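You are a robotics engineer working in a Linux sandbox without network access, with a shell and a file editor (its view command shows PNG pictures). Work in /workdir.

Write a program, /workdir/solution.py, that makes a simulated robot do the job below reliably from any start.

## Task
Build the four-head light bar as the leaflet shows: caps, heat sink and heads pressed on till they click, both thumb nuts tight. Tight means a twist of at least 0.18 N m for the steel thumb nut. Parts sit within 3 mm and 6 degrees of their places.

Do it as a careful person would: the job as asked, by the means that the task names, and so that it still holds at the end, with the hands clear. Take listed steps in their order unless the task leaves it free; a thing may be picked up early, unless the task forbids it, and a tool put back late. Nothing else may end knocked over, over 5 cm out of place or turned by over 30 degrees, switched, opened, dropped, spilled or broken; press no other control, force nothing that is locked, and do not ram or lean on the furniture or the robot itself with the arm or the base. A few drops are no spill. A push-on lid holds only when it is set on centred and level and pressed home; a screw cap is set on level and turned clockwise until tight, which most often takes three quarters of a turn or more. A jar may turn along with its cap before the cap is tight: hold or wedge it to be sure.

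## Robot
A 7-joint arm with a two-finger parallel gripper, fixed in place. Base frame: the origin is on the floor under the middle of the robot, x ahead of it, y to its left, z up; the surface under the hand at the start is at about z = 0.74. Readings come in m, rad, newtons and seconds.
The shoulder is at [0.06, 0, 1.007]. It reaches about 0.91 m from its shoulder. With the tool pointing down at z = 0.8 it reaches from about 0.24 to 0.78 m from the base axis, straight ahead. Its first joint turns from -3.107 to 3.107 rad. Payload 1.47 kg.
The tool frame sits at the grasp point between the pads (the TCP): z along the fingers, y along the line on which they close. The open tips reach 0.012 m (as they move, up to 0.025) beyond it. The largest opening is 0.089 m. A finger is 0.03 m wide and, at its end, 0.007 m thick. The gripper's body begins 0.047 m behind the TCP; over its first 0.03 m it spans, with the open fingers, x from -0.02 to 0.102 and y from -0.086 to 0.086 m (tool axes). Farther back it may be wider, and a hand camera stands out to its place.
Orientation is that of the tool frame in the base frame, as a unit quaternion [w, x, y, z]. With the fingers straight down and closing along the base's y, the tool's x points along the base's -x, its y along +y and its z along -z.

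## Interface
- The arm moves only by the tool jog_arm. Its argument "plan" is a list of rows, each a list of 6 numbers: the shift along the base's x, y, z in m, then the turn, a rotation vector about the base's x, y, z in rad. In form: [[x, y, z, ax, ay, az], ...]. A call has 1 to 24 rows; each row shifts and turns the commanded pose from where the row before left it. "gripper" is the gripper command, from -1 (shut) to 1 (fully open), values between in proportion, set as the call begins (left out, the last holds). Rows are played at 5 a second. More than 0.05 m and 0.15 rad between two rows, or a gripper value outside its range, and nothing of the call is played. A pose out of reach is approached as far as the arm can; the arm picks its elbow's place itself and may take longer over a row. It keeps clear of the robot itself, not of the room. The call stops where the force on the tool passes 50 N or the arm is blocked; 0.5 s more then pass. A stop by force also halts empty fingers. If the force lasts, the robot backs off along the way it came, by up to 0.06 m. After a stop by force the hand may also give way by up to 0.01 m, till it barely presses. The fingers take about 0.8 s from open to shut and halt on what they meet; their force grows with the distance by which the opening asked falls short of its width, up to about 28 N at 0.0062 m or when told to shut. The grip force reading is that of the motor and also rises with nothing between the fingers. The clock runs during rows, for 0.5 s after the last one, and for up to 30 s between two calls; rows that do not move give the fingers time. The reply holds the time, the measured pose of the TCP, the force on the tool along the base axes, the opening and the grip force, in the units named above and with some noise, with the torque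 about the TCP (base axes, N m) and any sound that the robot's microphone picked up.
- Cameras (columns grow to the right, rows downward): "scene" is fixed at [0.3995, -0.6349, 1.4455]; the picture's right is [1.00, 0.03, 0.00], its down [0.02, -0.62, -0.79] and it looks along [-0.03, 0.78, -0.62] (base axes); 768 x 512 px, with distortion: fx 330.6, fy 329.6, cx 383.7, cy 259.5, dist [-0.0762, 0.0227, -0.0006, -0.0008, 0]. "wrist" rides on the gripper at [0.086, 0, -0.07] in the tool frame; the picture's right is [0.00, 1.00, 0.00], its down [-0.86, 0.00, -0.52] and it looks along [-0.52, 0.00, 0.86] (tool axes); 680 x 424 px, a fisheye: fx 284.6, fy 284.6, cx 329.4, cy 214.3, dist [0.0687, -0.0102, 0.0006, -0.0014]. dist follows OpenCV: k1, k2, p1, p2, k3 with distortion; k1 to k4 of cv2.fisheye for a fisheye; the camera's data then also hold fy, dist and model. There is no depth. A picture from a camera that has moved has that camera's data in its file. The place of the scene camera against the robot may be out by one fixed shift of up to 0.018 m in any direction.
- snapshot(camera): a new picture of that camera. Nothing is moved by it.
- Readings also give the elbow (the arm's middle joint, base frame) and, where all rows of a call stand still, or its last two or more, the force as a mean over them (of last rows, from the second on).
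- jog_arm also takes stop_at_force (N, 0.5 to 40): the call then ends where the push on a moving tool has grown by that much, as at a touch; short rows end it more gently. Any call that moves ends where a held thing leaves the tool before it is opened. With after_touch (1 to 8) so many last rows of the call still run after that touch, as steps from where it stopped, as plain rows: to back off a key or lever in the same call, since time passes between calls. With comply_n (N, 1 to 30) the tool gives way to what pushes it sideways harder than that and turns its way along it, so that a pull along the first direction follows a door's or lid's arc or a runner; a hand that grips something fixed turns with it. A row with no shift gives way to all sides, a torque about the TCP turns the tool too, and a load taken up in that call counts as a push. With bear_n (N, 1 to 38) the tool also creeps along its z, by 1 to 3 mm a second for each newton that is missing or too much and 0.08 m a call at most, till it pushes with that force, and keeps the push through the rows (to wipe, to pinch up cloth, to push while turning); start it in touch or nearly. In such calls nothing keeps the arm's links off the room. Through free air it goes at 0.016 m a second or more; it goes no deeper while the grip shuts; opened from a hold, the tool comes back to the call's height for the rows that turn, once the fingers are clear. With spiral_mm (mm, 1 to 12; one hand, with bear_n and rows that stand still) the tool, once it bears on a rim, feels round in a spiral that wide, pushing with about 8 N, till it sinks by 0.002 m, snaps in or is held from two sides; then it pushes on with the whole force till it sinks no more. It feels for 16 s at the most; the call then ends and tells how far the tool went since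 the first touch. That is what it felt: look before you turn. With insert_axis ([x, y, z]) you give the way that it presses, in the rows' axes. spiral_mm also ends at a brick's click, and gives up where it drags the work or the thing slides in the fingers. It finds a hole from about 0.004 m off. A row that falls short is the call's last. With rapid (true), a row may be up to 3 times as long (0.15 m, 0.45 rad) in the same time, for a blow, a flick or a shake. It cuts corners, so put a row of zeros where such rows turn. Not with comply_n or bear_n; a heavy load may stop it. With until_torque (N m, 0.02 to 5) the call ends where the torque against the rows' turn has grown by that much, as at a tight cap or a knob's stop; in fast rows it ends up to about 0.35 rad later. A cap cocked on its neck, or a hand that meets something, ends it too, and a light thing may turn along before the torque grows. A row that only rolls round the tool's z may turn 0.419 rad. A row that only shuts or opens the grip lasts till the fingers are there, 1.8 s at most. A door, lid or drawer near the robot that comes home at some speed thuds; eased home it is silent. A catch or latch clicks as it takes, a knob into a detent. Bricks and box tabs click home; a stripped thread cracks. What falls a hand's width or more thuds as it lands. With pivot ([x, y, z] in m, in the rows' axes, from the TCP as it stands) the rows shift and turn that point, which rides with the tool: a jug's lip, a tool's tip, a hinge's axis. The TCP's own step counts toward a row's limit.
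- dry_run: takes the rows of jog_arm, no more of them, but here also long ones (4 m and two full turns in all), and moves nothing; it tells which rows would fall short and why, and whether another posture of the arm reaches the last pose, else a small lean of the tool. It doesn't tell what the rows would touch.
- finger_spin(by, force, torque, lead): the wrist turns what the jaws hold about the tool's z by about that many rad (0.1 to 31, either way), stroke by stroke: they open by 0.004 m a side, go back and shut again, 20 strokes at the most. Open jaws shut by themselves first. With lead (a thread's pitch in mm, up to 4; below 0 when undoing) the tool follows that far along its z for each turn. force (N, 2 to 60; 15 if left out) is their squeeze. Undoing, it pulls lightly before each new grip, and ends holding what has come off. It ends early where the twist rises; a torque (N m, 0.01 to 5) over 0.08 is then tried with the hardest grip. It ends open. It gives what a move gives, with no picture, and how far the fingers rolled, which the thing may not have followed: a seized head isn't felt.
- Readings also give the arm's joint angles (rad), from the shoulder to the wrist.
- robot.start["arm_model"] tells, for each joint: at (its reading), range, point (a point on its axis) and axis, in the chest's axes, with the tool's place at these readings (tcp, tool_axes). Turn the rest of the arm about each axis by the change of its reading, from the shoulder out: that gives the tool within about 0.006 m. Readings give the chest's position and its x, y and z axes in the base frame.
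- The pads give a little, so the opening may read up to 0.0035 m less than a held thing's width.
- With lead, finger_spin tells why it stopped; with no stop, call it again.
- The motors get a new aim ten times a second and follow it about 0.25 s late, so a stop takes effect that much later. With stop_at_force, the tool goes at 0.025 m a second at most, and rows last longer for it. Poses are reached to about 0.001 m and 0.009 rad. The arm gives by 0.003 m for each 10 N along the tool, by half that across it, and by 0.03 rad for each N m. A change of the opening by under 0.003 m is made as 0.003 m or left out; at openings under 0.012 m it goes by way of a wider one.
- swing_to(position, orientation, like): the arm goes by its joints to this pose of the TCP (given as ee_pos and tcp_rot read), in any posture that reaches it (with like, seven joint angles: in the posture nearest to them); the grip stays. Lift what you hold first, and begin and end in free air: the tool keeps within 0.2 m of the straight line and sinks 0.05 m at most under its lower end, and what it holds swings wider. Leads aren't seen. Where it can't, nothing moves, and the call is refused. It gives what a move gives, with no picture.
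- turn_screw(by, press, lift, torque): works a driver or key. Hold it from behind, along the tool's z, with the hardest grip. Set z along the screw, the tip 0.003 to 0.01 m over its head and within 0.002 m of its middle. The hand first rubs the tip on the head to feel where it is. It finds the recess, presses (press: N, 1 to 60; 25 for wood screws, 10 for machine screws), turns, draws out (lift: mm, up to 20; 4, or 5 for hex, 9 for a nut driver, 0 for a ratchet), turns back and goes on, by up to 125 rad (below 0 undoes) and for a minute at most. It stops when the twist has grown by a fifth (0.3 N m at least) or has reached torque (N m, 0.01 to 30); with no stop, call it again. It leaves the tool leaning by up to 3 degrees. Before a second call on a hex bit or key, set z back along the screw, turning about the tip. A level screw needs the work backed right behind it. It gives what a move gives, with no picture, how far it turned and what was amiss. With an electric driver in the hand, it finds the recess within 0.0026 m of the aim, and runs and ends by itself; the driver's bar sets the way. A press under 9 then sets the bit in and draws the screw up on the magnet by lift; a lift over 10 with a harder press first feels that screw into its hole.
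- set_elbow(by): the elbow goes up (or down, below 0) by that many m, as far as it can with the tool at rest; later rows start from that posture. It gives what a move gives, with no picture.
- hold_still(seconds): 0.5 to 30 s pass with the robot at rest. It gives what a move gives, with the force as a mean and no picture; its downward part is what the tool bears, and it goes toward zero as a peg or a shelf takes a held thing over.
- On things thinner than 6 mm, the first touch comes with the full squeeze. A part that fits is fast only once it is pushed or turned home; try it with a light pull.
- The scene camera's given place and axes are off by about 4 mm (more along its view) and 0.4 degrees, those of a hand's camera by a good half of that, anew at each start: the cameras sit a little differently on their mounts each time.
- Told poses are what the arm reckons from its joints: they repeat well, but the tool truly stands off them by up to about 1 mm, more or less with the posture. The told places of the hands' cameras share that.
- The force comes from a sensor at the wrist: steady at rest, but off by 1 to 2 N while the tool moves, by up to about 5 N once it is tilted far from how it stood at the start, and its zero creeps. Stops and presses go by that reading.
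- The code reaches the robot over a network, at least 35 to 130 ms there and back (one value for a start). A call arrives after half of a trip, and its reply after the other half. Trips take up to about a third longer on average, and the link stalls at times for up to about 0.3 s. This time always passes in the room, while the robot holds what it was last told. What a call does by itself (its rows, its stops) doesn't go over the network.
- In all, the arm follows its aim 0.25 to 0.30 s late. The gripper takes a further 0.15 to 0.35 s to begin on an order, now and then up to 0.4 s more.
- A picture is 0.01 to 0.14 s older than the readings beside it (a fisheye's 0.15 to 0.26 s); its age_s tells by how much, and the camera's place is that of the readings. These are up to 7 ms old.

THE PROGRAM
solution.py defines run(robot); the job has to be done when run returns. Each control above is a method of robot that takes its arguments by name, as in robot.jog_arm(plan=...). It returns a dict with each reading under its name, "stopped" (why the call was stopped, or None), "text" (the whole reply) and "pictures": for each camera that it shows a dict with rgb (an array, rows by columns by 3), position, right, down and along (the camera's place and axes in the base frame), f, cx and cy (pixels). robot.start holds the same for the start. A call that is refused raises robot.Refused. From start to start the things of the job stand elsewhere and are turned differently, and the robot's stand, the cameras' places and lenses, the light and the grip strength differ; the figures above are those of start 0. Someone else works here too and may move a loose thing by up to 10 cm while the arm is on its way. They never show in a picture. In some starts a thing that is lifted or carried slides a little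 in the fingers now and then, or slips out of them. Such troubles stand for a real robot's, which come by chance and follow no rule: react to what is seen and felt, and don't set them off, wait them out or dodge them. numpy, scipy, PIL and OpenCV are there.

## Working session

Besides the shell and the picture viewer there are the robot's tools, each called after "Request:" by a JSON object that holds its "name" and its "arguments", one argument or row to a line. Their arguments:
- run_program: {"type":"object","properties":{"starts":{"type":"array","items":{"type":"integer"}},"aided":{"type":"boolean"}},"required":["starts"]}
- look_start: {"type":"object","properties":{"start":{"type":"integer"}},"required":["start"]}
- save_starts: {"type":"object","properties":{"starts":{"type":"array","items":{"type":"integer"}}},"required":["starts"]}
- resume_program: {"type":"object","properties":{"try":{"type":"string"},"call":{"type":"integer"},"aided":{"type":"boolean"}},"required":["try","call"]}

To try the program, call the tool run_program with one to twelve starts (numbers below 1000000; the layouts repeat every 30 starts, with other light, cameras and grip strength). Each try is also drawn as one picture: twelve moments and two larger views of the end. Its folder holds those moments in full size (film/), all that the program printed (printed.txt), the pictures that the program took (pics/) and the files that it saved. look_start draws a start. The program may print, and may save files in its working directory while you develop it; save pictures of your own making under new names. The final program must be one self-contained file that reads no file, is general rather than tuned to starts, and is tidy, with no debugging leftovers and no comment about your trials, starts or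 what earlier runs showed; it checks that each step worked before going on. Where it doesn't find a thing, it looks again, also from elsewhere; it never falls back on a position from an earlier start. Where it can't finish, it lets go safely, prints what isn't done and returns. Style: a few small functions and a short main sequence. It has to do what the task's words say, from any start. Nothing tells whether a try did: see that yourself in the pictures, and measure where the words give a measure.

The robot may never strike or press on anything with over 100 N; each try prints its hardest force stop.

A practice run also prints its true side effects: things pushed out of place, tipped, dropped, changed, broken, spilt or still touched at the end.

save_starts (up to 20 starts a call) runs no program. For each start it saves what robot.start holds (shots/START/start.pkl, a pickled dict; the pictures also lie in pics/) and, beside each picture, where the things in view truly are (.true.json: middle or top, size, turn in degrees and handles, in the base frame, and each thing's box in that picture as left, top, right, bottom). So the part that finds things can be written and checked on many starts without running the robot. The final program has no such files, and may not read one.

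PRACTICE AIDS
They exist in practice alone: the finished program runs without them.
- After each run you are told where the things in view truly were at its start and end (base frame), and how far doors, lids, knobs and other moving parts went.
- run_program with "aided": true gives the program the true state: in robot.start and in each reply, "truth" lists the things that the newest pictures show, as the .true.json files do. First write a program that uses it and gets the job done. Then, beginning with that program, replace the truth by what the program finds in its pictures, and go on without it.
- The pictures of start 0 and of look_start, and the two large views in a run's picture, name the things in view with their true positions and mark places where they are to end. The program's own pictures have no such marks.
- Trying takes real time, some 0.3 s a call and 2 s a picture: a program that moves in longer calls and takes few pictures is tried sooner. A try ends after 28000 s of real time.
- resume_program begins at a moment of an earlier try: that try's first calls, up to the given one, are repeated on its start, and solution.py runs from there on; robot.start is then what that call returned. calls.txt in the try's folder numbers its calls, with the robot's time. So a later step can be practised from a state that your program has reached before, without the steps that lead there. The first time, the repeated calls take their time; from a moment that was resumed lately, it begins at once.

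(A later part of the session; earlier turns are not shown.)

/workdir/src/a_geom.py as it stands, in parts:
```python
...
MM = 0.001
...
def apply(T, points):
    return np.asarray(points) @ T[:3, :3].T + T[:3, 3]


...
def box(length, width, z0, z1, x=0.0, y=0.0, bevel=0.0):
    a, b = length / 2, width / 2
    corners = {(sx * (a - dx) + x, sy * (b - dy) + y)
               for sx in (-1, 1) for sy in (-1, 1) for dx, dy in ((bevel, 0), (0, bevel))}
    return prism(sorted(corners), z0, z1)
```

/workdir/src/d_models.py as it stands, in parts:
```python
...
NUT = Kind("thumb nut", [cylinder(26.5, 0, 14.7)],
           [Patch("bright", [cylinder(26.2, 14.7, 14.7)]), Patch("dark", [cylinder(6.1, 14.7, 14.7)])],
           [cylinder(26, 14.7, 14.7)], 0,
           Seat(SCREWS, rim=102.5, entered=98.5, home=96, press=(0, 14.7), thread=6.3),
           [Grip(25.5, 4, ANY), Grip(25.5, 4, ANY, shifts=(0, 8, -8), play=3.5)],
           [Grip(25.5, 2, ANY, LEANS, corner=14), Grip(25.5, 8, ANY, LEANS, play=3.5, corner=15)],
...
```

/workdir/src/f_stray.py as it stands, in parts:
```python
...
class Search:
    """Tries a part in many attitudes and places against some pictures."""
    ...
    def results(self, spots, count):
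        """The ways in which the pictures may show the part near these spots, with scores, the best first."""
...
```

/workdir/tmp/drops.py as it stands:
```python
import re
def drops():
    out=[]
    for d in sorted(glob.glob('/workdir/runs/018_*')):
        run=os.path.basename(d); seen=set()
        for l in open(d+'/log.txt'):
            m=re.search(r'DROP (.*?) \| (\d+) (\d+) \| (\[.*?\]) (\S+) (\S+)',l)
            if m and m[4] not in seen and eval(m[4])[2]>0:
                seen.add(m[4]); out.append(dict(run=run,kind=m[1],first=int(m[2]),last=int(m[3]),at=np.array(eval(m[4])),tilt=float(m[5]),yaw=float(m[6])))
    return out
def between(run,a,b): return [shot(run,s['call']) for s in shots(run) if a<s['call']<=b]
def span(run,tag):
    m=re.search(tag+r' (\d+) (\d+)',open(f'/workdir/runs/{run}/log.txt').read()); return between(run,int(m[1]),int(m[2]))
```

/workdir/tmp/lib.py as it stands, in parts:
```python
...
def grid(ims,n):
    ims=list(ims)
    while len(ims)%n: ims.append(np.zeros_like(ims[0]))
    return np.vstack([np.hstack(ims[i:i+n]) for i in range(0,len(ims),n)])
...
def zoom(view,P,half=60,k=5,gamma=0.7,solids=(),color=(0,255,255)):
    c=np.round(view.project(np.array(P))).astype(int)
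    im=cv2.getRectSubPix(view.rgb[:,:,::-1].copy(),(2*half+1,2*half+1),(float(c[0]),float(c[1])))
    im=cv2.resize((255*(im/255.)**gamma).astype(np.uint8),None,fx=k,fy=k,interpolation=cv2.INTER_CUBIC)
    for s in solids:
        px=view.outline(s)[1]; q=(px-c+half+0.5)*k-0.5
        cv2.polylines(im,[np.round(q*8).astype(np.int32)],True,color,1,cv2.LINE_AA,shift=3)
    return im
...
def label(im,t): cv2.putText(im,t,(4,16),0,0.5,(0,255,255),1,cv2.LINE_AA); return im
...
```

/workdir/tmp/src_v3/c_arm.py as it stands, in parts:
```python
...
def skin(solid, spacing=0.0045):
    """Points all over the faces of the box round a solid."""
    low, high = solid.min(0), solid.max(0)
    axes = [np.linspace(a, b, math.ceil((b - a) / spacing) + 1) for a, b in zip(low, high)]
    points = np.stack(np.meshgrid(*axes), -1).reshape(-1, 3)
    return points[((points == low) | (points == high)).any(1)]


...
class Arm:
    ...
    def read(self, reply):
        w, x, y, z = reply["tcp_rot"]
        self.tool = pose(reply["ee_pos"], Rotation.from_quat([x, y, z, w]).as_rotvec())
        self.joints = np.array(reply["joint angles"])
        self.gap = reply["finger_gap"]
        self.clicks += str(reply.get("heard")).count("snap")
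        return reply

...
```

Request:
{"name": "run_program", "arguments": {
  "starts": [135,136,137,138,139,140,141,142,143,144,145,146],
  "aided": true
}}

```text
start 135: the simulator could not run this start; take another

start 136: the program ran to its end; ended at 1805 s after 667 calls; force stops 0; side effects: none; picture: runs/019_start136/film.png
truly, at the start (base frame, m): white spacer sleeve middle [0.374, 0.265, 0.754], turned 144.0 degrees; white spacer sleeve middle [0.405, 0.304, 0.754], turned 84.0 degrees; white spacer sleeve middle [0.394, 0.346, 0.754], turned 142.0 degrees; white spacer sleeve middle [0.391, -0.073, 0.754], turned -10.0 degrees; tilt motor middle [0.57, 0.458, 0.757], turned -172.0 degrees; tilt motor middle [0.412, 0.499, 0.757], turned 170.0 degrees; small control board middle [0.633, 0.304, 0.746], turned 147.0 degrees; long bar cover middle [0.661, -0.018, 0.776], turned -88.0 degrees; blue stud cap middle [0.348, 0.322, 0.747], turned -142.0 degrees; blue stud cap middle [0.329, 0.044, 0.747], turned 97.0 degrees; blue stud cap middle [0.573, -0.287, 0.747], turned 13.0 degrees; blue stud cap middle [0.327, -0.031, 0.747], turned -11.0 degrees; heat sink middle [0.369, 0.035, 0.749], turned 24.0 degrees; steel thumb nut middle [0.33, 0.144, 0.747], turned 162.0 degrees; steel thumb nut middle [0.407, -0.285, 0.747], turned -161.0 degrees; pixel head middle [0.481, -0.237, 0.765], turned -175.0 degrees
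truly, at the end (base frame, m): white spacer sleeve middle [0.374, 0.265, 0.754], turned 144.0 degrees; white spacer sleeve middle [0.405, 0.304, 0.754], turned 84.0 degrees; white spacer sleeve middle [0.394, 0.346, 0.754], turned 142.0 degrees; white spacer sleeve middle [0.391, -0.073, 0.754], turned -10.0 degrees; tilt motor middle [0.485, 0.154, 0.797], turned -180.0 degrees; tilt motor middle [0.485, -0.053, 0.797], turned 180.0 degrees; small control board middle [0.485, 0.051, 0.794], turned -90.0 degrees; long bar cover middle [0.661, -0.018, 0.776], turned -88.0 degrees; blue stud cap middle [0.448, 0.154, 0.817], turned 149.0 degrees; blue stud cap middle [0.329, 0.044, 0.747], turned 97.0 degrees; blue stud cap middle [0.573, -0.287, 0.747], turned 13.0 degrees; blue stud cap middle [0.448, -0.053, 0.817], turned 25.0 degrees; heat sink middle [0.485, 0.051, 0.801], turned 90.0 degrees; steel thumb nut middle [0.33, 0.144, 0.747], turned 162.0 degrees; steel thumb nut middle [0.407, -0.285, 0.747], turned -161.0 degrees; pixel head middle [0.481, -0.237, 0.765], turned -175.0 degrees
A setback: the cap slipped out.
A setback: the cap slipped out.
A setback: the board slipped out.
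A setback: the heat sink slipped out.

start 137: the program ran to its end; ended at 1993 s after 701 calls; force stops 0; side effects: none; picture: runs/019_start137/film.png
truly, at the start (base frame, m): white spacer sleeve middle [0.257, 0.607, 0.754], turned 121.0 degrees; white spacer sleeve middle [0.286, 0.502, 0.754], turned 58.0 degrees; white spacer sleeve middle [0.345, 0.257, 0.754], turned 39.0 degrees; white spacer sleeve middle [0.529, 0.04, 0.754], turned 61.0 degrees; tilt motor middle [0.228, 0.729, 0.757], turned 42.0 degrees; tilt motor middle [0.183, 0.465, 0.757], turned -131.0 degrees; small control board middle [0.35, 0.575, 0.746], turned 47.0 degrees; long bar cover middle [0.639, 0.429, 0.776], turned -43.0 degrees; blue stud cap middle [0.275, 0.331, 0.747], turned -149.0 degrees; blue stud cap middle [0.554, 0.08, 0.747], turned 143.0 degrees; blue stud cap middle [0.511, 0.206, 0.747], turned -128.0 degrees; blue stud cap middle [0.831, 0.141, 0.747], turned 81.0 degrees; heat sink middle [0.377, 0.225, 0.749], turned 94.0 degrees; steel thumb nut middle [0.265, 0.44, 0.747], turned -163.0 degrees; steel thumb nut middle [0.473, 0.132, 0.747], turned 153.0 degrees; pixel head middle [0.667, -0.049, 0.765], turned 149.0 degrees
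truly, at the end (base frame, m): white spacer sleeve middle [0.257, 0.607, 0.754], turned 121.0 degrees; white spacer sleeve middle [0.286, 0.502, 0.754], turned 58.0 degrees; white spacer sleeve middle [0.345, 0.257, 0.754], turned 39.0 degrees; white spacer sleeve middle [0.529, 0.04, 0.754], turned 61.0 degrees; tilt motor middle [0.228, 0.729, 0.757], turned 42.0 degrees; tilt motor middle [0.183, 0.465, 0.757], turned -131.0 degrees; small control board middle [0.35, 0.575, 0.746], turned 47.0 degrees; long bar cover middle [0.52, 0.308, 0.812], turned -45.0 degrees; blue stud cap middle [0.275, 0.331, 0.747], turned -149.0 degrees; blue stud cap middle [0.554, 0.08, 0.747], turned 143.0 degrees; blue stud cap middle [0.511, 0.206, 0.747], turned -128.0 degrees; blue stud cap middle [0.831, 0.141, 0.747], turned 81.0 degrees; heat sink middle [0.377, 0.225, 0.749], turned 94.0 degrees; steel thumb nut middle [0.265, 0.44, 0.747], turned -163.0 degrees; steel thumb nut middle [0.728, 0.122, 0.752], turned 123.0 degrees; pixel head middle [0.667, -0.049, 0.765], turned 149.0 degrees
A setback: the cover slipped out.
A setback: the thumb nut slipped out.
A setback: the fingers didn't get hold of the thumb nut.
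A setback: the fingers didn't get hold of the thumb nut.
A setback: the fingers didn't get hold of the thumb nut.
A setback: the fingers didn't get hold of the thumb nut.

start 138: the simulator could not run this start; take another

start 139: the program ran to its end; ended at 1909 s after 702 calls; force stops 0; side effects: none; picture: runs/019_start139/film.png
truly, at the start (base frame, m): white spacer sleeve middle [0.472, -0.005, 0.754], turned -137.0 degrees; white spacer sleeve middle [0.756, 0.277, 0.754], turned -24.0 degrees; white spacer sleeve middle [0.463, -0.128, 0.754], turned -15.0 degrees; white spacer sleeve middle [0.497, -0.07, 0.754], turned 101.0 degrees; tilt motor middle [0.624, 0.313, 0.757], turned 93.0 degrees; tilt motor middle [0.477, 0.314, 0.757], turned -56.0 degrees; small control board middle [0.735, 0.336, 0.746], turned 77.0 degrees; long bar cover middle [0.762, -0.011, 0.776], turned -92.0 degrees; blue stud cap middle [0.388, -0.184, 0.747], turned -117.0 degrees; blue stud cap middle [0.497, -0.107, 0.747], turned 163.0 degrees; blue stud cap middle [0.48, -0.297, 0.747], turned 45.0 degrees; blue stud cap middle [0.407, 0.148, 0.747], turned 56.0 degrees; heat sink middle [0.416, 0.046, 0.749], turned -109.0 degrees; steel thumb nut middle [0.443, -0.059, 0.747], turned 176.0 degrees; steel thumb nut middle [0.533, -0.283, 0.747], turned 147.0 degrees; pixel head middle [0.594, -0.387, 0.765], turned 112.0 degrees
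truly, at the end (base frame, m): white spacer sleeve middle [0.472, -0.005, 0.754], turned -137.0 degrees; white spacer sleeve middle [0.756, 0.277, 0.754], turned -24.0 degrees; white spacer sleeve middle [0.463, -0.128, 0.754], turned -15.0 degrees; white spacer sleeve middle [0.497, -0.07, 0.754], turned 101.0 degrees; tilt motor middle [0.585, 0.104, 0.797], turned 0.0 degrees; tilt motor middle [0.585, -0.103, 0.797], turned 180.0 degrees; small control board middle [0.585, 0.0, 0.794], turned -90.0 degrees; long bar cover middle [0.762, -0.011, 0.776], turned -92.0 degrees; blue stud cap middle [0.625, -0.294, 0.747], turned -163.0 degrees; blue stud cap middle [0.497, -0.107, 0.747], turned 163.0 degrees; blue stud cap middle [0.548, -0.103, 0.817], turned 74.0 degrees; blue stud cap middle [0.548, 0.104, 0.817], turned -128.0 degrees; heat sink middle [0.585, 0.0, 0.801], turned 180.0 degrees; steel thumb nut middle [0.443, -0.059, 0.747], turned 176.0 degrees; steel thumb nut middle [0.533, -0.283, 0.747], turned 147.0 degrees; pixel head middle [0.594, -0.387, 0.765], turned 112.0 degrees
A setback: the cap slipped out.
A setback: the cap slipped out.
A setback: the board slipped out.
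A setback: the heat sink slipped out.

start 140: the simulator could not run this start; take another

start 141: the simulator could not run this start; take another

start 142: the program ran to its end; ended at 1844 s after 692 calls; force stops 0; side effects: none; picture: runs/019_start142/film.png
truly, at the start (base frame, m): white spacer sleeve middle [0.781, 0.287, 0.754], turned -112.0 degrees; white spacer sleeve middle [0.373, 0.04, 0.754], turned -160.0 degrees; white spacer sleeve middle [0.379, 0.272, 0.754], turned 81.0 degrees; white spacer sleeve middle [0.366, 0.234, 0.754], turned -37.0 degrees; tilt motor middle [0.42, 0.529, 0.757], turned 76.0 degrees; tilt motor middle [0.652, 0.482, 0.757], turned 81.0 degrees; small control board middle [0.552, 0.533, 0.746], turned -90.0 degrees; long bar cover middle [0.67, 0.166, 0.776], turned -89.0 degrees; blue stud cap middle [0.36, 0.193, 0.747], turned 45.0 degrees; blue stud cap middle [0.353, -0.048, 0.747], turned 38.0 degrees; blue stud cap middle [0.655, -0.139, 0.747], turned 143.0 degrees; blue stud cap middle [0.514, -0.343, 0.747], turned -117.0 degrees; heat sink middle [0.357, -0.007, 0.749], turned -23.0 degrees; steel thumb nut middle [0.359, 0.329, 0.747], turned 41.0 degrees; steel thumb nut middle [0.421, 0.116, 0.747], turned 142.0 degrees; pixel head middle [0.422, -0.031, 0.765], turned -76.0 degrees
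truly, at the end (base frame, m): white spacer sleeve middle [0.781, 0.287, 0.754], turned -112.0 degrees; white spacer sleeve middle [0.373, 0.04, 0.754], turned -160.0 degrees; white spacer sleeve middle [0.379, 0.272, 0.754], turned 81.0 degrees; white spacer sleeve middle [0.366, 0.234, 0.754], turned -37.0 degrees; tilt motor middle [0.535, 0.254, 0.797], turned 0.0 degrees; tilt motor middle [0.535, 0.047, 0.797], turned 0.0 degrees; small control board middle [0.535, 0.151, 0.794], turned -90.0 degrees; long bar cover middle [0.67, 0.166, 0.776], turned -89.0 degrees; blue stud cap middle [0.36, 0.193, 0.747], turned 45.0 degrees; blue stud cap middle [0.353, -0.048, 0.747], turned 38.0 degrees; blue stud cap middle [0.572, 0.047, 0.817], turned 124.0 degrees; blue stud cap middle [0.498, 0.047, 0.817], turned 158.0 degrees; heat sink middle [0.535, 0.151, 0.801], turned -90.0 degrees; steel thumb nut middle [0.359, 0.329, 0.747], turned 41.0 degrees; steel thumb nut middle [0.421, 0.116, 0.747], turned 142.0 degrees; pixel head middle [0.422, -0.031, 0.765], turned -76.0 degrees
A setback: the cap slipped out.
A setback: the cap slipped out.
A setback: the board slipped out.
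A setback: the heat sink slipped out.

start 143: the program did not end by itself; ended at 1381 s after 490 calls; force stops 0; side effects: lb spacer1 is still touched; picture: runs/019_start143/film.png
truly, at the start (base frame, m): white spacer sleeve middle [0.762, 0.03, 0.754], turned -63.0 degrees; white spacer sleeve middle [0.372, -0.072, 0.754], turned -172.0 degrees; white spacer sleeve middle [0.435, -0.251, 0.754], turned -145.0 degrees; white spacer sleeve middle [0.447, -0.163, 0.754], turned -17.0 degrees; tilt motor middle [0.411, 0.374, 0.757], turned 131.0 degrees; tilt motor middle [0.587, 0.462, 0.757], turned -98.0 degrees; small control board middle [0.771, 0.439, 0.746], turned 139.0 degrees; long bar cover middle [0.668, 0.088, 0.776], turned -92.0 degrees; blue stud cap middle [0.431, -0.115, 0.747], turned 76.0 degrees; blue stud cap middle [0.368, -0.11, 0.747], turned -12.0 degrees; blue stud cap middle [0.359, -0.275, 0.747], turned 146.0 degrees; blue stud cap middle [0.388, -0.347, 0.747], turned 40.0 degrees; heat sink middle [0.385, -0.014, 0.749], turned 0.0 degrees; steel thumb nut middle [0.504, 0.361, 0.747], turned -164.0 degrees; steel thumb nut middle [0.375, 0.147, 0.747], turned -115.0 degrees; pixel head middle [0.367, -0.214, 0.765], turned -79.0 degrees
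truly, at the end (base frame, m): white spacer sleeve middle [0.762, 0.03, 0.754], turned -63.0 degrees; white spacer sleeve middle [0.094, 0.084, 0.147], turned -169.0 degrees; white spacer sleeve middle [0.435, -0.251, 0.754], turned -145.0 degrees; white spacer sleeve middle [0.447, -0.163, 0.754], turned -17.0 degrees; tilt motor middle [0.411, 0.374, 0.757], turned 131.0 degrees; tilt motor middle [0.587, 0.462, 0.757], turned -98.0 degrees; small control board middle [0.771, 0.439, 0.746], turned 139.0 degrees; long bar cover middle [0.535, 0.049, 0.812], turned -90.0 degrees; blue stud cap middle [0.431, -0.115, 0.747], turned 76.0 degrees; blue stud cap middle [0.368, -0.11, 0.747], turned -12.0 degrees; blue stud cap middle [0.359, -0.275, 0.747], turned 146.0 degrees; blue stud cap middle [0.388, -0.347, 0.747], turned 40.0 degrees; heat sink middle [0.385, -0.014, 0.749], turned 0.0 degrees; steel thumb nut middle [0.535, 0.258, 0.837], turned 126.0 degrees; steel thumb nut middle [0.375, 0.147, 0.747], turned -115.0 degrees; pixel head middle [0.367, -0.214, 0.765], turned -79.0 degrees
A setback: the cover slipped out.
A setback: the thumb nut slipped out.
A setback: the head is no longer where it was.
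A setback: the head slipped out.

start 144: the simulator could not run this start; take another

start 145: the program ran to its end; ended at 2008 s after 737 calls; force stops 0; side effects: none; picture: runs/019_start145/film.png
truly, at the start (base frame, m): white spacer sleeve middle [0.488, 0.342, 0.754], turned -53.0 degrees; white spacer sleeve middle [0.482, 0.299, 0.754], turned -10.0 degrees; white spacer sleeve middle [0.445, 0.123, 0.754], turned 16.0 degrees; white spacer sleeve middle [0.418, -0.017, 0.754], turned 77.0 degrees; tilt motor middle [0.474, 0.406, 0.757], turned -13.0 degrees; tilt motor middle [0.572, 0.505, 0.757], turned -66.0 degrees; small control board middle [0.685, 0.448, 0.746], turned -99.0 degrees; long bar cover middle [0.753, 0.091, 0.776], turned -88.0 degrees; blue stud cap middle [0.563, 0.391, 0.747], turned 87.0 degrees; blue stud cap middle [0.411, 0.017, 0.747], turned -71.0 degrees; blue stud cap middle [0.423, 0.088, 0.747], turned 6.0 degrees; blue stud cap middle [0.449, -0.061, 0.747], turned 9.0 degrees; heat sink middle [0.503, -0.162, 0.749], turned -10.0 degrees; steel thumb nut middle [0.4, 0.255, 0.747], turned -171.0 degrees; steel thumb nut middle [0.424, 0.17, 0.747], turned 106.0 degrees; pixel head middle [0.649, -0.215, 0.765], turned 13.0 degrees
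truly, at the end (base frame, m): white spacer sleeve middle [0.488, 0.342, 0.754], turned -53.0 degrees; white spacer sleeve middle [0.482, 0.299, 0.754], turned -10.0 degrees; white spacer sleeve middle [0.445, 0.123, 0.754], turned 16.0 degrees; white spacer sleeve middle [0.418, -0.017, 0.754], turned 77.0 degrees; tilt motor middle [0.585, 0.204, 0.797], turned 0.0 degrees; tilt motor middle [0.585, -0.003, 0.797], turned -180.0 degrees; small control board middle [0.585, 0.101, 0.794], turned -90.0 degrees; long bar cover middle [0.753, 0.091, 0.776], turned -88.0 degrees; blue stud cap middle [0.548, 0.204, 0.817], turned 11.0 degrees; blue stud cap middle [0.411, 0.017, 0.747], turned -71.0 degrees; blue stud cap middle [0.548, -0.003, 0.817], turned 15.0 degrees; blue stud cap middle [0.449, -0.061, 0.747], turned 9.0 degrees; heat sink middle [0.585, 0.101, 0.801], turned 90.0 degrees; steel thumb nut middle [0.4, 0.255, 0.747], turned -171.0 degrees; steel thumb nut middle [0.424, 0.17, 0.747], turned 106.0 degrees; pixel head middle [0.649, -0.215, 0.765], turned 13.0 degrees
A setback: the cap slipped out.
A setback: the cap slipped out.
A setback: the board slipped out.
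A setback: the heat sink slipped out.

start 146: the program did not end by itself; ended at 179 s after 103 calls; force stops 0; side effects: none; picture: runs/019_start146/film.png
truly, at the start (base frame, m): white spacer sleeve middle [0.061, 0.469, 0.754], turned 163.0 degrees; white spacer sleeve middle [0.135, 0.342, 0.754], turned 5.0 degrees; white spacer sleeve middle [0.306, 0.278, 0.754], turned 19.0 degrees; white spacer sleeve middle [0.189, 0.576, 0.754], turned 15.0 degrees; tilt motor middle [0.277, 0.718, 0.757], turned 4.0 degrees; tilt motor middle [0.137, 0.787, 0.757], turned 144.0 degrees; small control board middle [0.06, 0.577, 0.746], turned -15.0 degrees; long bar cover middle [0.508, 0.478, 0.776], turned -45.0 degrees; blue stud cap middle [0.535, -0.001, 0.747], turned 12.0 degrees; blue stud cap middle [0.249, 0.298, 0.747], turned 38.0 degrees; blue stud cap middle [0.696, 0.075, 0.747], turned 10.0 degrees; blue stud cap middle [0.634, 0.091, 0.747], turned -21.0 degrees; heat sink middle [0.472, 0.096, 0.749], turned -124.0 degrees; steel thumb nut middle [0.432, 0.145, 0.747], turned 176.0 degrees; steel thumb nut middle [0.12, 0.425, 0.747], turned -59.0 degrees; pixel head middle [0.689, 0.17, 0.765], turned -11.0 degrees
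truly, at the end (base frame, m): white spacer sleeve middle [0.061, 0.469, 0.754], turned 163.0 degrees; white spacer sleeve middle [0.135, 0.342, 0.754], turned 5.0 degrees; white spacer sleeve middle [0.306, 0.278, 0.754], turned 19.0 degrees; white spacer sleeve middle [0.189, 0.576, 0.754], turned 15.0 degrees; tilt motor middle [0.277, 0.718, 0.757], turned 4.0 degrees; tilt motor middle [0.137, 0.787, 0.757], turned 144.0 degrees; small control board middle [0.06, 0.577, 0.746], turned -15.0 degrees; long bar cover middle [0.508, 0.478, 0.776], turned -45.0 degrees; blue stud cap middle [0.535, -0.001, 0.747], turned 12.0 degrees; blue stud cap middle [0.249, 0.298, 0.747], turned 38.0 degrees; blue stud cap middle [0.634, 0.091, 0.747], turned -21.0 degrees; steel thumb nut middle [0.12, 0.425, 0.747], turned -59.0 degrees; pixel head middle [0.689, 0.17, 0.765], turned -11.0 degrees; pixel head middle [0.746, 0.04, 0.765], turned 143.0 degrees; pixel head middle [0.743, 0.241, 0.765], turned -34.0 degrees; pixel head middle [0.841, 0.211, 0.765], turned -5.0 degrees
```

```bash
cd /workdir; ls runs | grep 019; free -g; for s in 135 138 140 141 144; do echo == $s; ls runs/019_start$s 2>/dev/null | head; tail -n 5 runs/019_start$s/log.txt 2>/dev/null | cut -c1-200; done; for s in 143 146; do echo == $s; tail -n 6 runs/019_start$s/log.txt | cut -c1-250; tail -n 3 runs/019_start$s/calls.txt | cut -c1-200;  cat runs/019_start$s/printed.txt | tail -n 5; done; cat /sys/fs/cgroup/memory.max /sys/fs/cgroup/memory.peak /sys/fs/cgroup/memory.events 2>/dev/null
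```

```text
019_start135
019_start136
019_start137
019_start138
019_start139
019_start140
019_start141
019_start142
019_start143
019_start144
019_start145
019_start146
               total        used        free      shared  buff/cache   available
Mem:               3           0           3           0           0           3
Swap:              0           0           0
== 135
calls.log
log.txt
pics
printed.txt
shots.pkl
solution.py
start.pkl
state_39.pkl
#50 81s/187   > jog_arm  {'heard': 'thud'}
#52 84s/189 slip [99.1, -23.24, 144.0, -0.53, 0.0]
#52 84s/189 TROUBLE the sleeve slipped out
#83 115s/261 short cover [7, 134] (0.62, 0.68); thumb nut [-233, -118] (0.83, 1.0); motor [-495, 3] (0.83, 0.97); thumb nut [249, -185] (0.77, 1.0); motor [-304, -63] (0.8, 0.95); sleeve [-268, -183] 
#122 181s/419 examine sleeve [99.0, -23.0, 158.0] [(0.17, [113.0, -32.0, 53.0], 59, True), (0.4, [104.0, -37.0, 54.0], 0, True)] TRUE [91.0, -83.0, 7.0] 90
== 138
calls.log
log.txt
pics
printed.txt
shots.pkl
solution.py
start.pkl
state_69.pkl
#82 131s/265 slip [-77.78, 5.7, 144.0, -0.27, 0.0]
#82 131s/265 TROUBLE the sleeve slipped out
#113 165s/346 short cover [4, 153] (0.83, 0.66); thumb nut [185, -179] (0.81, 0.99); thumb nut [291, -138] (0.81, 0.98); motor [-382, 168] (0.79, 0.89); sleeve [-23, -182] (0.67, 0.95); sleeve [-82, -
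#152 221s/1048 examine sleeve [-78.0, 6.0, 158.0] [(0.56, [-80.0, 19.0, 54.0], 3, True)] TRUE [-80.0, 20.0, 54.0] 0
#152 221s/1048 stock cover [5, 153] (0.83, 0.72); thumb nut [185, -179] (0.82, 0.98); thumb nut [291, -138] (0.82, 0.96); motor [-382, 168] (0.77, 0.95); sleeve [-23, -182] (0.7, 0.95); motor [-323, -
== 140
calls.log
log.txt
pics
printed.txt
shots.pkl
solution.py
start.pkl
state_39.pkl
#48 74s/170 gripped 39.9 [0.06, -0.34, 0.38]
#48 74s/170 DROP cover seat
#53 84s/179 slip [0.71, 0.7, 134.8, 0.0, 0.01]
#53 84s/179 TROUBLE the cover slipped out
#84 117s/254 short thumb nut [-309, -100] (0.85, 0.99); motor [-379, 239] (0.82, 0.99); thumb nut [297, -164] (0.82, 0.98); motor [-395, -6] (0.81, 0.96); heat sink [-330, 59] (0.73, 0.96); sleeve [-2
== 141
calls.log
log.txt
pics
printed.txt
shots.pkl
solution.py
start.pkl
state_39.pkl
#50 84s/201 DROP sleeve bar
#54 92s/209 slip [-116.52, -47.51, 143.8, -0.52, 0.01]
#54 92s/209 TROUBLE the sleeve slipped out
#85 124s/283 short cover [-19, 177] (0.88, 0.65); motor [-418, 248] (0.88, 0.96); thumb nut [-292, -67] (0.83, 0.99); thumb nut [-14, -157] (0.8, 0.95); motor [-329, 15] (0.75, 0.99); sleeve [-390, -1
#124 196s/1011 examine sleeve [-117.0, -47.0, 158.0] [(0.19, [-150.0, -27.0, 55.0], 80, True), (0.4, [-104.0, -37.0, 54.0], 0, True)] TRUE [-32.0, -77.0, 6.0] 90
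== 144
calls.log
log.txt
pics
printed.txt
shots.pkl
solution.py
start.pkl
state_39.pkl
#50 85s/184 DROP sleeve bar
#54 92s/192 slip [-93.62, -36.23, 144.4, -0.0, 0.0]
#54 92s/192 TROUBLE the sleeve slipped out
#85 121s/260 short cover [3, 130] (0.6, 0.6); motor [-301, 233] (0.85, 0.98); motor [-345, -17] (0.8, 0.99); thumb nut [-275, -33] (0.79, 0.99); thumb nut [207, -92] (0.8, 0.93); heat sink [289, -78] 
#124 183s/404 examine sleeve [-94.0, -36.0, 158.0] [(0.2, [-102.0, -62.0, 12.0], 3, True), (0.4, [-104.0, -37.0, 54.0], 0, True)] TRUE [-102.0, -72.0, 7.0] 90
== 143
#421 1206s/2319 examine sleeve [153.0, 3.0, 114.0] [(0.36, [146.0, 3.0, 111.0], 68, True)] TRUE [-34.0, -441.0, -593.0] 90
#430 1227s/2352 examine sleeve [-104.0, 37.0, 54.0] [(0.09, [-120.0, 21.0, 105.0], 46, True), (0.4, [-104.0, 37.0, 54.0], 0, True)] TRUE [-34.0, -441.0, -593.0] 90
#439 1250s/2395 examine sleeve [-104.0, -37.0, 54.0] [(0.11, [-121.0, -25.0, 107.0], 50, True), (0.4, [-104.0, -37.0, 89.0], 0, True)] TRUE [-34.0, -441.0, -593.0] 90
#448 1276s/2441 examine sleeve [104.0, 37.0, 54.0] [(0.07, [81.0, 48.0, 103.0], 48, True), (0.4, [104.0, 37.0, 54.0], 0, True)] TRUE [-34.0, -441.0, -593.0] 90
#457 1301s/2487 examine sleeve [104.0, -37.0, 54.0] [(0.11, [88.0, -24.0, 105.0], 45, True), (0.4, [104.0, -37.0, 54.0], 0, True)] TRUE [-34.0, -441.0, -593.0] 90
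#466 1325s/2532 examine head [140.0, -45.0, 194.0] [(0.1, [118.0, -16.0, 122.0], 136, True)] 
488 1377.3 s swing_to
489 1379.8 s jog_arm
490 1380.7 s snapshot
A setback: the cover slipped out.
A setback: the thumb nut slipped out.
A setback: the head is no longer where it was.
A setback: the head slipped out.
== 146
#39 46s/148 short cover [21, 162] (0.84, 0.67); peg strip [-105, -105] (0.69, 0.65); leaflet [-9, 373] (0.56, 0.76); thumb nut [-216, -149] (0.84, 0.97); motor [-459, 119] (0.77, 0.98); sleeve [20, -122] (0.76, 0.98); thumb nut [203, -127] (0.8, 0.92
#93 131s/335 suspects sleeve [(0.78, [-146.0, -199.0, 13.0]), (0.45, [56.0, -21.0, 101.0]), (0.4, [206.0, -38.0, 100.0]), (0.39, [-59.0, -21.0, 102.0])]
#102 168s/374 examine sleeve [-146.0, -199.0, 13.0] [(0.83, [-146.0, -198.0, 13.0], 1, True), (0.88, [-146.0, -198.0, 14.0], 0, False)] TRUE [-146.0, -197.0, 14.0] 0
#102 168s/374 stock cover [21, 162] (0.85, 0.83); peg strip [-105, -105] (0.7, 0.78); leaflet [-9, 373] (0.56, 0.87); thumb nut [-216, -149] (0.83, 0.98); motor [-459, 119] (0.8, 0.98); sleeve [20, -122] (0.76, 0.99); thumb nut [203, -127] (0.78, 0.9
#102 168s/374 === checkpoint 0
#102 168s/374 take cover [21.1, 162.4, 0.0, -0.0, 0.0] w 38 play 7 lean 0 skew 0 cost 0.0034 rest [0.0, 0.0, 0.08]
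101 168.0 s jog_arm
102 168.0 s snapshot
103 178.6 s swing_to
```

```bash
cd /workdir; cat > tmp/rec.sh <<'E'
for s in "${@:2}"; do echo "=== $s"; grep -E "DROP|examine|suspects|TROUBLE|take .*\*|parked|GAVE|gap |way |proud|Trace|Error|heard.*thud|limit" runs/$1_start$s/log.txt | sed -E 's/ [0-9]+s\/[0-9]+//; s/\.0([],])/\1/g; s/, /,/g; s/True/*/g; s/False/-/g' | cut -c1-190; done
E
bash tmp/rec.sh 019 136 139 137 143
```

```text
=== 136
#61 proud motor 0.492 clicks 0
#83 proud motor 0.392 clicks 0
#93 DROP cap bar
#97 TROUBLE the cap slipped out
#167 examine cap [-75,-10,156] [(0.72,[-51,-35,46],94,*),(0.4,[-104,-37,77],0,*)] TRUE [-51,-35,48] 88
#167 take cap* [-44.77,-37.71,46.91,1.75,1.51] w 13.5 play 4 lean 0 skew 0 cost 6.76 rest [3,0,0.03]
#180 parked at [-298.17,-12.39,6.09,1.26,1.56]
#193 examine cap [-305,-10,6] [(1,[-305,-9,6],88,*)] TRUE [-305,-9,8] 88
#193 take cap* [-298.07,-11.34,5.56,-1.18,1.54] w 14 play 8 lean 0 skew 0 cost 2.5 rest [1,1.3,0.03]
#204 parked at [-478.21,-110.08,7.27,-0.04,0.24]
#219 examine cap [-480,-110,14] [(0.94,[-476,-111,7],4,*),(0.99,[-476,-111,7],0,-)] TRUE [-475,-111,8] 0
#236 proud cap 0 clicks 1
#248 DROP cap tip
#259 TROUBLE the cap slipped out
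#299 examine cap [349,-43,7] [(1.01,[348,-43,7],91,*)] TRUE [349,-42,8] 87
#299 take cap* [343.02,-46.95,6.71,-0.46,1.56] w 14 play 8 lean 0 skew 0 cost 2.59 rest [1.15,1.3,0.03]
#310 parked at [544.99,-11.83,7.43,-1.44,0.29]
#323 examine cap [545,-10,14] [(0.97,[545,-13,7],1,*),(1.02,[545,-13,7],0,-)] TRUE [545,-13,8] 0
#341 proud cap 0 clicks 1
#351 DROP board bar
#356 TROUBLE the board slipped out
#426 examine board [-16,-7,175] [(0.6,[-19,3,55],10,*),(0.4,[0,0,55],0,*)] TRUE [-19,3,58] 9
#426 take board* [-18.24,2.2,49.18,0.02,0.17] w 50 play 8 lean 0 skew 0 cost 3.48 rest [0.04,0,0.03]
#439 parked at [-354.75,13.71,1.02,0.74,0.13]
#452 examine board [-355,14,7] [(0.73,[-356,14,6],2,*),(0.78,[-356,14,6],0,-)] TRUE [-355,14,7] 0
#474 proud board 0.992 clicks 0
#486 DROP heat sink bar
#490 TROUBLE the heat sink slipped out
#560 examine heat sink [-21,-45,158] [(0.27,[-41,-17,68],101,*)] TRUE [88,-92,13] 90
#584 suspects heat sink [(0.8,[88,-93,12]),(0.4,[188,-25,98]),(0.35,[538,-219,16]),(0.35,[-521,-219,17])]
#593 examine heat sink [88,-93,12] [(0.63,[89,-94,12],77,*)] TRUE [88,-92,13] 90
#593 take heat sink* [85.01,-86.87,9.96,-1.22,1.34] w 17.5 play 8 lean 0 skew 0 cost 5.94 rest [3,0,0.03]
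#604 parked at [389.65,8.08,10.48,-0.58,1.57]
#617 examine heat sink [395,15,11] [(0.56,[393,15,12],97,*)] TRUE [394,16,13] 90
#617 take heat sink* [387.82,8.01,12.68,0.61,1.46] w 24 play 8 lean 0 skew 0 cost 2.39 rest [1.32,1.3,0.02]
#629 parked at [568.41,-87.29,12.48,-2.06,0.39]
#644 examine heat sink [570,-84,21] [(0.28,[569,-89,9],2,*),(0.75,[568,-88,9],0,-)] TRUE [568,-88,10] 0
#665 proud heat sink 1.19 clicks 1
=== 139
#58 proud motor -0.7 clicks 0
#83 proud motor -0.9 clicks 0
#95 DROP cap bar
#99 TROUBLE the cap slipped out
#169 examine cap [155,-42,146] [(0.79,[140,-45,45],3,*)] TRUE [141,-45,47] 0
#169 take cap* [139.8,-45.08,38.73,3.08,0.06] w 14 play 8 lean 0 skew 0 cost 1.92 rest [0.02,0,0.03]
#181 parked at [294.89,39.92,-1.49,1.64,0.06]
#194 examine cap [295,40,5] [(0.94,[294,40,8],3,*),(0.99,[294,40,7],0,-)] TRUE [295,39,7] 0
#213 proud cap 0 clicks 1
#225 DROP cap tip
#231   > jog_arm  {'heard': 'thud'}
#236 TROUBLE the cap slipped out
#276 examine cap [-419,-57,7] [(1.01,[-419,-58,7],87,*)] TRUE [-418,-58,7] 88
#276 take cap* [-423.58,-53.16,6.83,1.02,1.52] w 14 play 8 lean 0 skew 0 cost 4.26 rest [3.02,0,0.03]
#287 parked at [-274.13,-113.23,6.88,-1.86,1.52]
#300 examine cap [-280,-110,7] [(1.04,[-280,-110,6],90,*)] TRUE [-279,-110,7] 87
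#300 take cap* [-273.99,-113.02,6.39,1.14,1.57] w 14 play 8 lean 0 skew 0 cost 3.22 rest [1.11,1.3,0.03]
#312 parked at [-478.08,-110.47,6.24,-0.21,0.28]
#327 examine cap [-480,-110,13] [(0.93,[-480,-111,7],2,*),(0.98,[-480,-111,7],0,-)] TRUE [-479,-110,7] 0
#346 proud cap 0 clicks 1
#361 parked at [-405.4,-34.68,0.92,-1.95,0.01]
#374 DROP board seat
#382 TROUBLE the board slipped out
#452 examine board [-0,0,106] [(0.75,[0,-0,54],3,*),(0.8,[-0,0,54],0,*)] TRUE [1,-1,54] 0
#452 take board* [-0,0,48.1,0,0] w 50 play 8 lean 0 skew 0 cost 2.41 rest [0,0,0.02]
#467 parked at [-355.25,-10.37,0.14,0.6,0]
#480 examine board [-355,-10,6] [(0.8,[-355,-11,7],2,*),(0.85,[-355,-11,6],0,-)] TRUE [-354,-11,6] 0
#502 proud board -0.4 clicks 0
#512 DROP heat sink seat
#519 TROUBLE the heat sink slipped out
#589 examine heat sink [-0,0,110] [(0.26,[-7,2,71],147,*),(0.4,[-0,0,62],0,*)] TRUE [1,-1,62] 0
#613 suspects heat sink [(0.39,[-174,35,53]),(0.37,[187,-28,99]),(0.37,[60,38,51]),(0.37,[-603,-222,15])]
#622 examine heat sink [-174,35,53] [(0.25,[-149,30,55],143,*)] TRUE [1,-1,62] 0
#631 examine heat sink [187,-28,99] [(0.32,[173,-24,61],177,*)] TRUE [1,-1,62] 0
#640 examine heat sink [60,38,51] [(0.22,[54,40,51],159,*)] TRUE [1,-1,62] 0
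#649 examine heat sink [-603,-222,15] [(0.23,[-586,-238,16],128,*)] TRUE [1,-1,62] 0
#658 examine heat sink [-0,0,61] [(0.36,[-0,-0,63],2,*),(0.4,[-0,0,63],0,*)] TRUE [1,-1,62] 0
#658 take heat sink* [-0,0,53.25,0,0] w 24 play 8 lean 0 skew 0 cost 1.97 rest [0,0,0.04]
#670 parked at [-305.87,-84.83,0.35,-0.96,0.01]
#683 examine heat sink [-306,-85,9] [(0.21,[-306,-84,9],3,*),(0.75,[-305,-84,9],0,-)] TRUE [-304,-85,9] 0
#700 proud heat sink 0 clicks 1
=== 137
#50 DROP cover bar
#51 TROUBLE the cover slipped out
#104 proud cover 0.149 clicks 0
#115 DROP thumb nut bar
#117   > jog_arm  {'heard': 'thud'}
#119 TROUBLE the thumb nut slipped out
#189 examine thumb nut [221,14,174] [(0.1,[225,19,103],77,*),(0.4,[208,0,106],0,*)] TRUE [279,15,11] 90
#213 suspects thumb nut [(0.54,[-4,7,123]),(0.41,[279,16,13]),(0.38,[3,28,104]),(0.3,[-145,-210,16])]
#222 examine thumb nut [-4,7,123] [(0.6,[7,8,122],70,*)] TRUE [279,15,11] 90
#222 take thumb nut* [0.48,7.95,119.34,0.5,1.22] w 26.5 play 8 lean 0 skew 0 cost 1.98 rest [0.59,1.15,0.03]
#229 gap 0
#230 TROUBLE the fingers didn't get hold of the thumb nut
#300 examine thumb nut [7,8,122] [(0.54,[4,8,121],83,*)] TRUE [279,15,11] 90
#324 suspects thumb nut [(0.47,[17,-3,119]),(0.4,[-4,6,123]),(0.39,[278,16,12]),(0.37,[39,4,115])]
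#333 examine thumb nut [17,-3,119] [(0.54,[6,6,121],90,*)] TRUE [279,15,11] 90
#342 examine thumb nut [-4,6,123] [(0.57,[5,8,123],105,*)] TRUE [279,15,11] 90
#351 examine thumb nut [278,16,12] [(0.35,[278,16,12],92,*)] TRUE [279,15,11] 90
#360 examine thumb nut [39,4,115] [(0.46,[21,10,120],87,*)] TRUE [279,15,11] 90
#369 examine thumb nut [-208,0,103] [(0.16,[-231,-8,103],98,*),(0.4,[-208,0,106],0,*)] TRUE [279,15,11] 90
#378 examine thumb nut [208,0,103] [(0.08,[218,16,102],44,*),(0.4,[208,0,106],0,*)] TRUE [279,15,11] 90
#378 take thumb nut* [12.4,7.75,125.32,1.61,1.3] w 26.5 play 8 lean -0.15 skew 0 cost 2.72 rest [1.26,1.3,0.02]
#385 gap 0
#386 TROUBLE the fingers didn't get hold of the thumb nut
#456 examine thumb nut [5,8,123] [(0.57,[4,8,123],78,*)] TRUE [279,15,11] 90
#480 suspects thumb nut [(0.56,[5,-1,121]),(0.35,[-20,9,125]),(0.32,[-77,-208,18]),(0.28,[51,-219,15])]
#489 examine thumb nut [5,-1,121] [(0.56,[4,7,122],86,*)] TRUE [279,15,11] 90
#498 examine thumb nut [-20,9,125] [(0.54,[-15,6,121],83,*)] TRUE [279,15,11] 90
#507 examine thumb nut [-77,-208,18] [(0.25,[-86,-216,14],109,*)] TRUE [279,15,11] 90
#516 examine thumb nut [51,-219,15] [(0.23,[36,-224,15],115,*)] TRUE [279,15,11] 90
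#525 examine thumb nut [-208,0,103] [(0.12,[-231,-10,101],98,*),(0.4,[-208,0,106],0,*)] TRUE [279,15,11] 90
#534 examine thumb nut [208,0,103] [(0.12,[223,14,104],70,*),(0.4,[208,0,106],0,*)] TRUE [279,15,11] 90
#534 take thumb nut* [-208,0,98.5,0,0] w 26.5 play 8 lean 0 skew 0 cost 1.13 rest [0,0,0.03]
#542 gap 0
#543 TROUBLE the fingers didn't get hold of the thumb nut
#613 examine thumb nut [-208,0,106] [(0.16,[-231,-12,100],97,*),(0.4,[-208,0,106],0,*)] TRUE [279,15,11] 90
#637 suspects thumb nut [(0.49,[5,6,120]),(0.37,[279,20,11]),(0.33,[6,26,121]),(0.28,[-145,-209,14])]
#646 examine thumb nut [5,6,120] [(0.56,[4,8,122],80,*)] TRUE [279,15,11] 90
#655 examine thumb nut [279,20,11] [(0.34,[278,16,13],93,*)] TRUE [279,15,11] 90
#664 examine thumb nut [6,26,121] [(0.57,[4,9,122],82,*)] TRUE [279,15,11] 90
#673 examine thumb nut [-145,-209,14] [(0.17,[-144,-224,20],47,*)] TRUE [279,15,11] 90
#682 examine thumb nut [-208,0,103] [(0.16,[-231,-9,100],96,*),(0.4,[-208,0,106],0,*)] TRUE [279,15,11] 90
#691 examine thumb nut [208,0,103] [(0.11,[224,13,103],70,*),(0.4,[208,0,105],0,*)] TRUE [279,15,11] 90
#691 take thumb nut* [208,0,97.88,0,0] w 26.5 play 8 lean 0 skew 0 cost 1.15 rest [0,0,0.03]
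#698 gap 0
#699 TROUBLE the fingers didn't get hold of the thumb nut
#699 GAVE UP a thumb nut could not be fitted
=== 143
#50 DROP cover seat
#57 TROUBLE the cover slipped out
#127 examine cover [-0,0,169] [(-0.19,[21,13,117],0,*),(0.77,[0,0,73],0,*)] TRUE [-0,0,72] 0
#127 take cover* [0,0,37.48,-0,0] w 38 play 7 lean 0 skew 0 cost 1.21 rest [0,0,0.08]
#147 proud cover 0.289 clicks 0
#159 DROP thumb nut tip
#160   > jog_arm stopped in row 7: the held thing left the tool {'heard': 'thud'}
#170 TROUBLE the thumb nut slipped out
#210 examine thumb nut [-310,-31,7] [(0.97,[-310,-31,8],1,*),(1.02,[-310,-31,7],0,-)] TRUE [-310,-31,7] 0
#236 proud thumb nut 0.489 clicks 0
#245 TROUBLE the head is no longer where it was
#285 examine head [201,103,25] [(0.8,[202,104,24],4,*),(0.85,[201,103,25],0,-)] 
#296 DROP head bar
#298   > jog_arm  {'heard': 'thud,thud'}
#299   > jog_arm  {'heard': 'thud,thud'}
#300 TROUBLE the head slipped out
#385 suspects sleeve [(0.46,[-4,11,115]),(0.35,[-73,-219,14]),(0.34,[275,-219,12]),(0.3,[153,3,114])]
#394 examine sleeve [-4,11,115] [(0.39,[0,12,115],86,*)] TRUE [-34,-441,-593] 90
#403 examine sleeve [-73,-219,14] [(0.15,[-85,-220,17],62,*)] TRUE [-34,-441,-593] 90
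#412 examine sleeve [275,-219,12] [(0.27,[260,-225,7],87,*)] TRUE [-34,-441,-593] 90
#421 examine sleeve [153,3,114] [(0.36,[146,3,111],68,*)] TRUE [-34,-441,-593] 90
#430 examine sleeve [-104,37,54] [(0.09,[-120,21,105],46,*),(0.4,[-104,37,54],0,*)] TRUE [-34,-441,-593] 90
#439 examine sleeve [-104,-37,54] [(0.11,[-121,-25,107],50,*),(0.4,[-104,-37,89],0,*)] TRUE [-34,-441,-593] 90
#448 examine sleeve [104,37,54] [(0.07,[81,48,103],48,*),(0.4,[104,37,54],0,*)] TRUE [-34,-441,-593] 90
#457 examine sleeve [104,-37,54] [(0.11,[88,-24,105],45,*),(0.4,[104,-37,54],0,*)] TRUE [-34,-441,-593] 90
#466 examine head [140,-45,194] [(0.1,[118,-16,122],136,*)] 
```

```bash
cd /workdir; export OMP_NUM_THREADS=1 OPENBLAS_NUM_THREADS=1; cat > tmp/v3.py <<'E'
exec(open('/workdir/tmp/lib.py').read()); exec(open('/workdir/tmp/drops.py').read())
ims=[]
for run,a,b,at in [('019_start137',342,351,(279,15,11))]+[(d['run'],d['first'],d['last'],d['at']) for d in drops() if d['kind']=='thumb nut' and 80<d['tilt']<100][:3]:
    vs=between(run,a,b); P=apply(vs[0].bar,np.array(at)*MM)
    sc,th=Search(vs,NUT,vs[0].bar,vs[0].fitted).results(P+skin(box(8,8,0,0),0.002),5000)[0]
    for v in vs[:3]: ims.append(label(zoom(v,P,half=30,k=5,gamma=1),f'{run[-3:]} {sc:.2f}'))
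    ims.append(zoom(vs[0],P,half=30,k=5,solids=[apply(th.pose,s) for s,_ in NUT.shape]))
cv2.imwrite('tmp/l.png',grid(ims,4))
E
python tmp/v3.py
```

```text
(no output)
```

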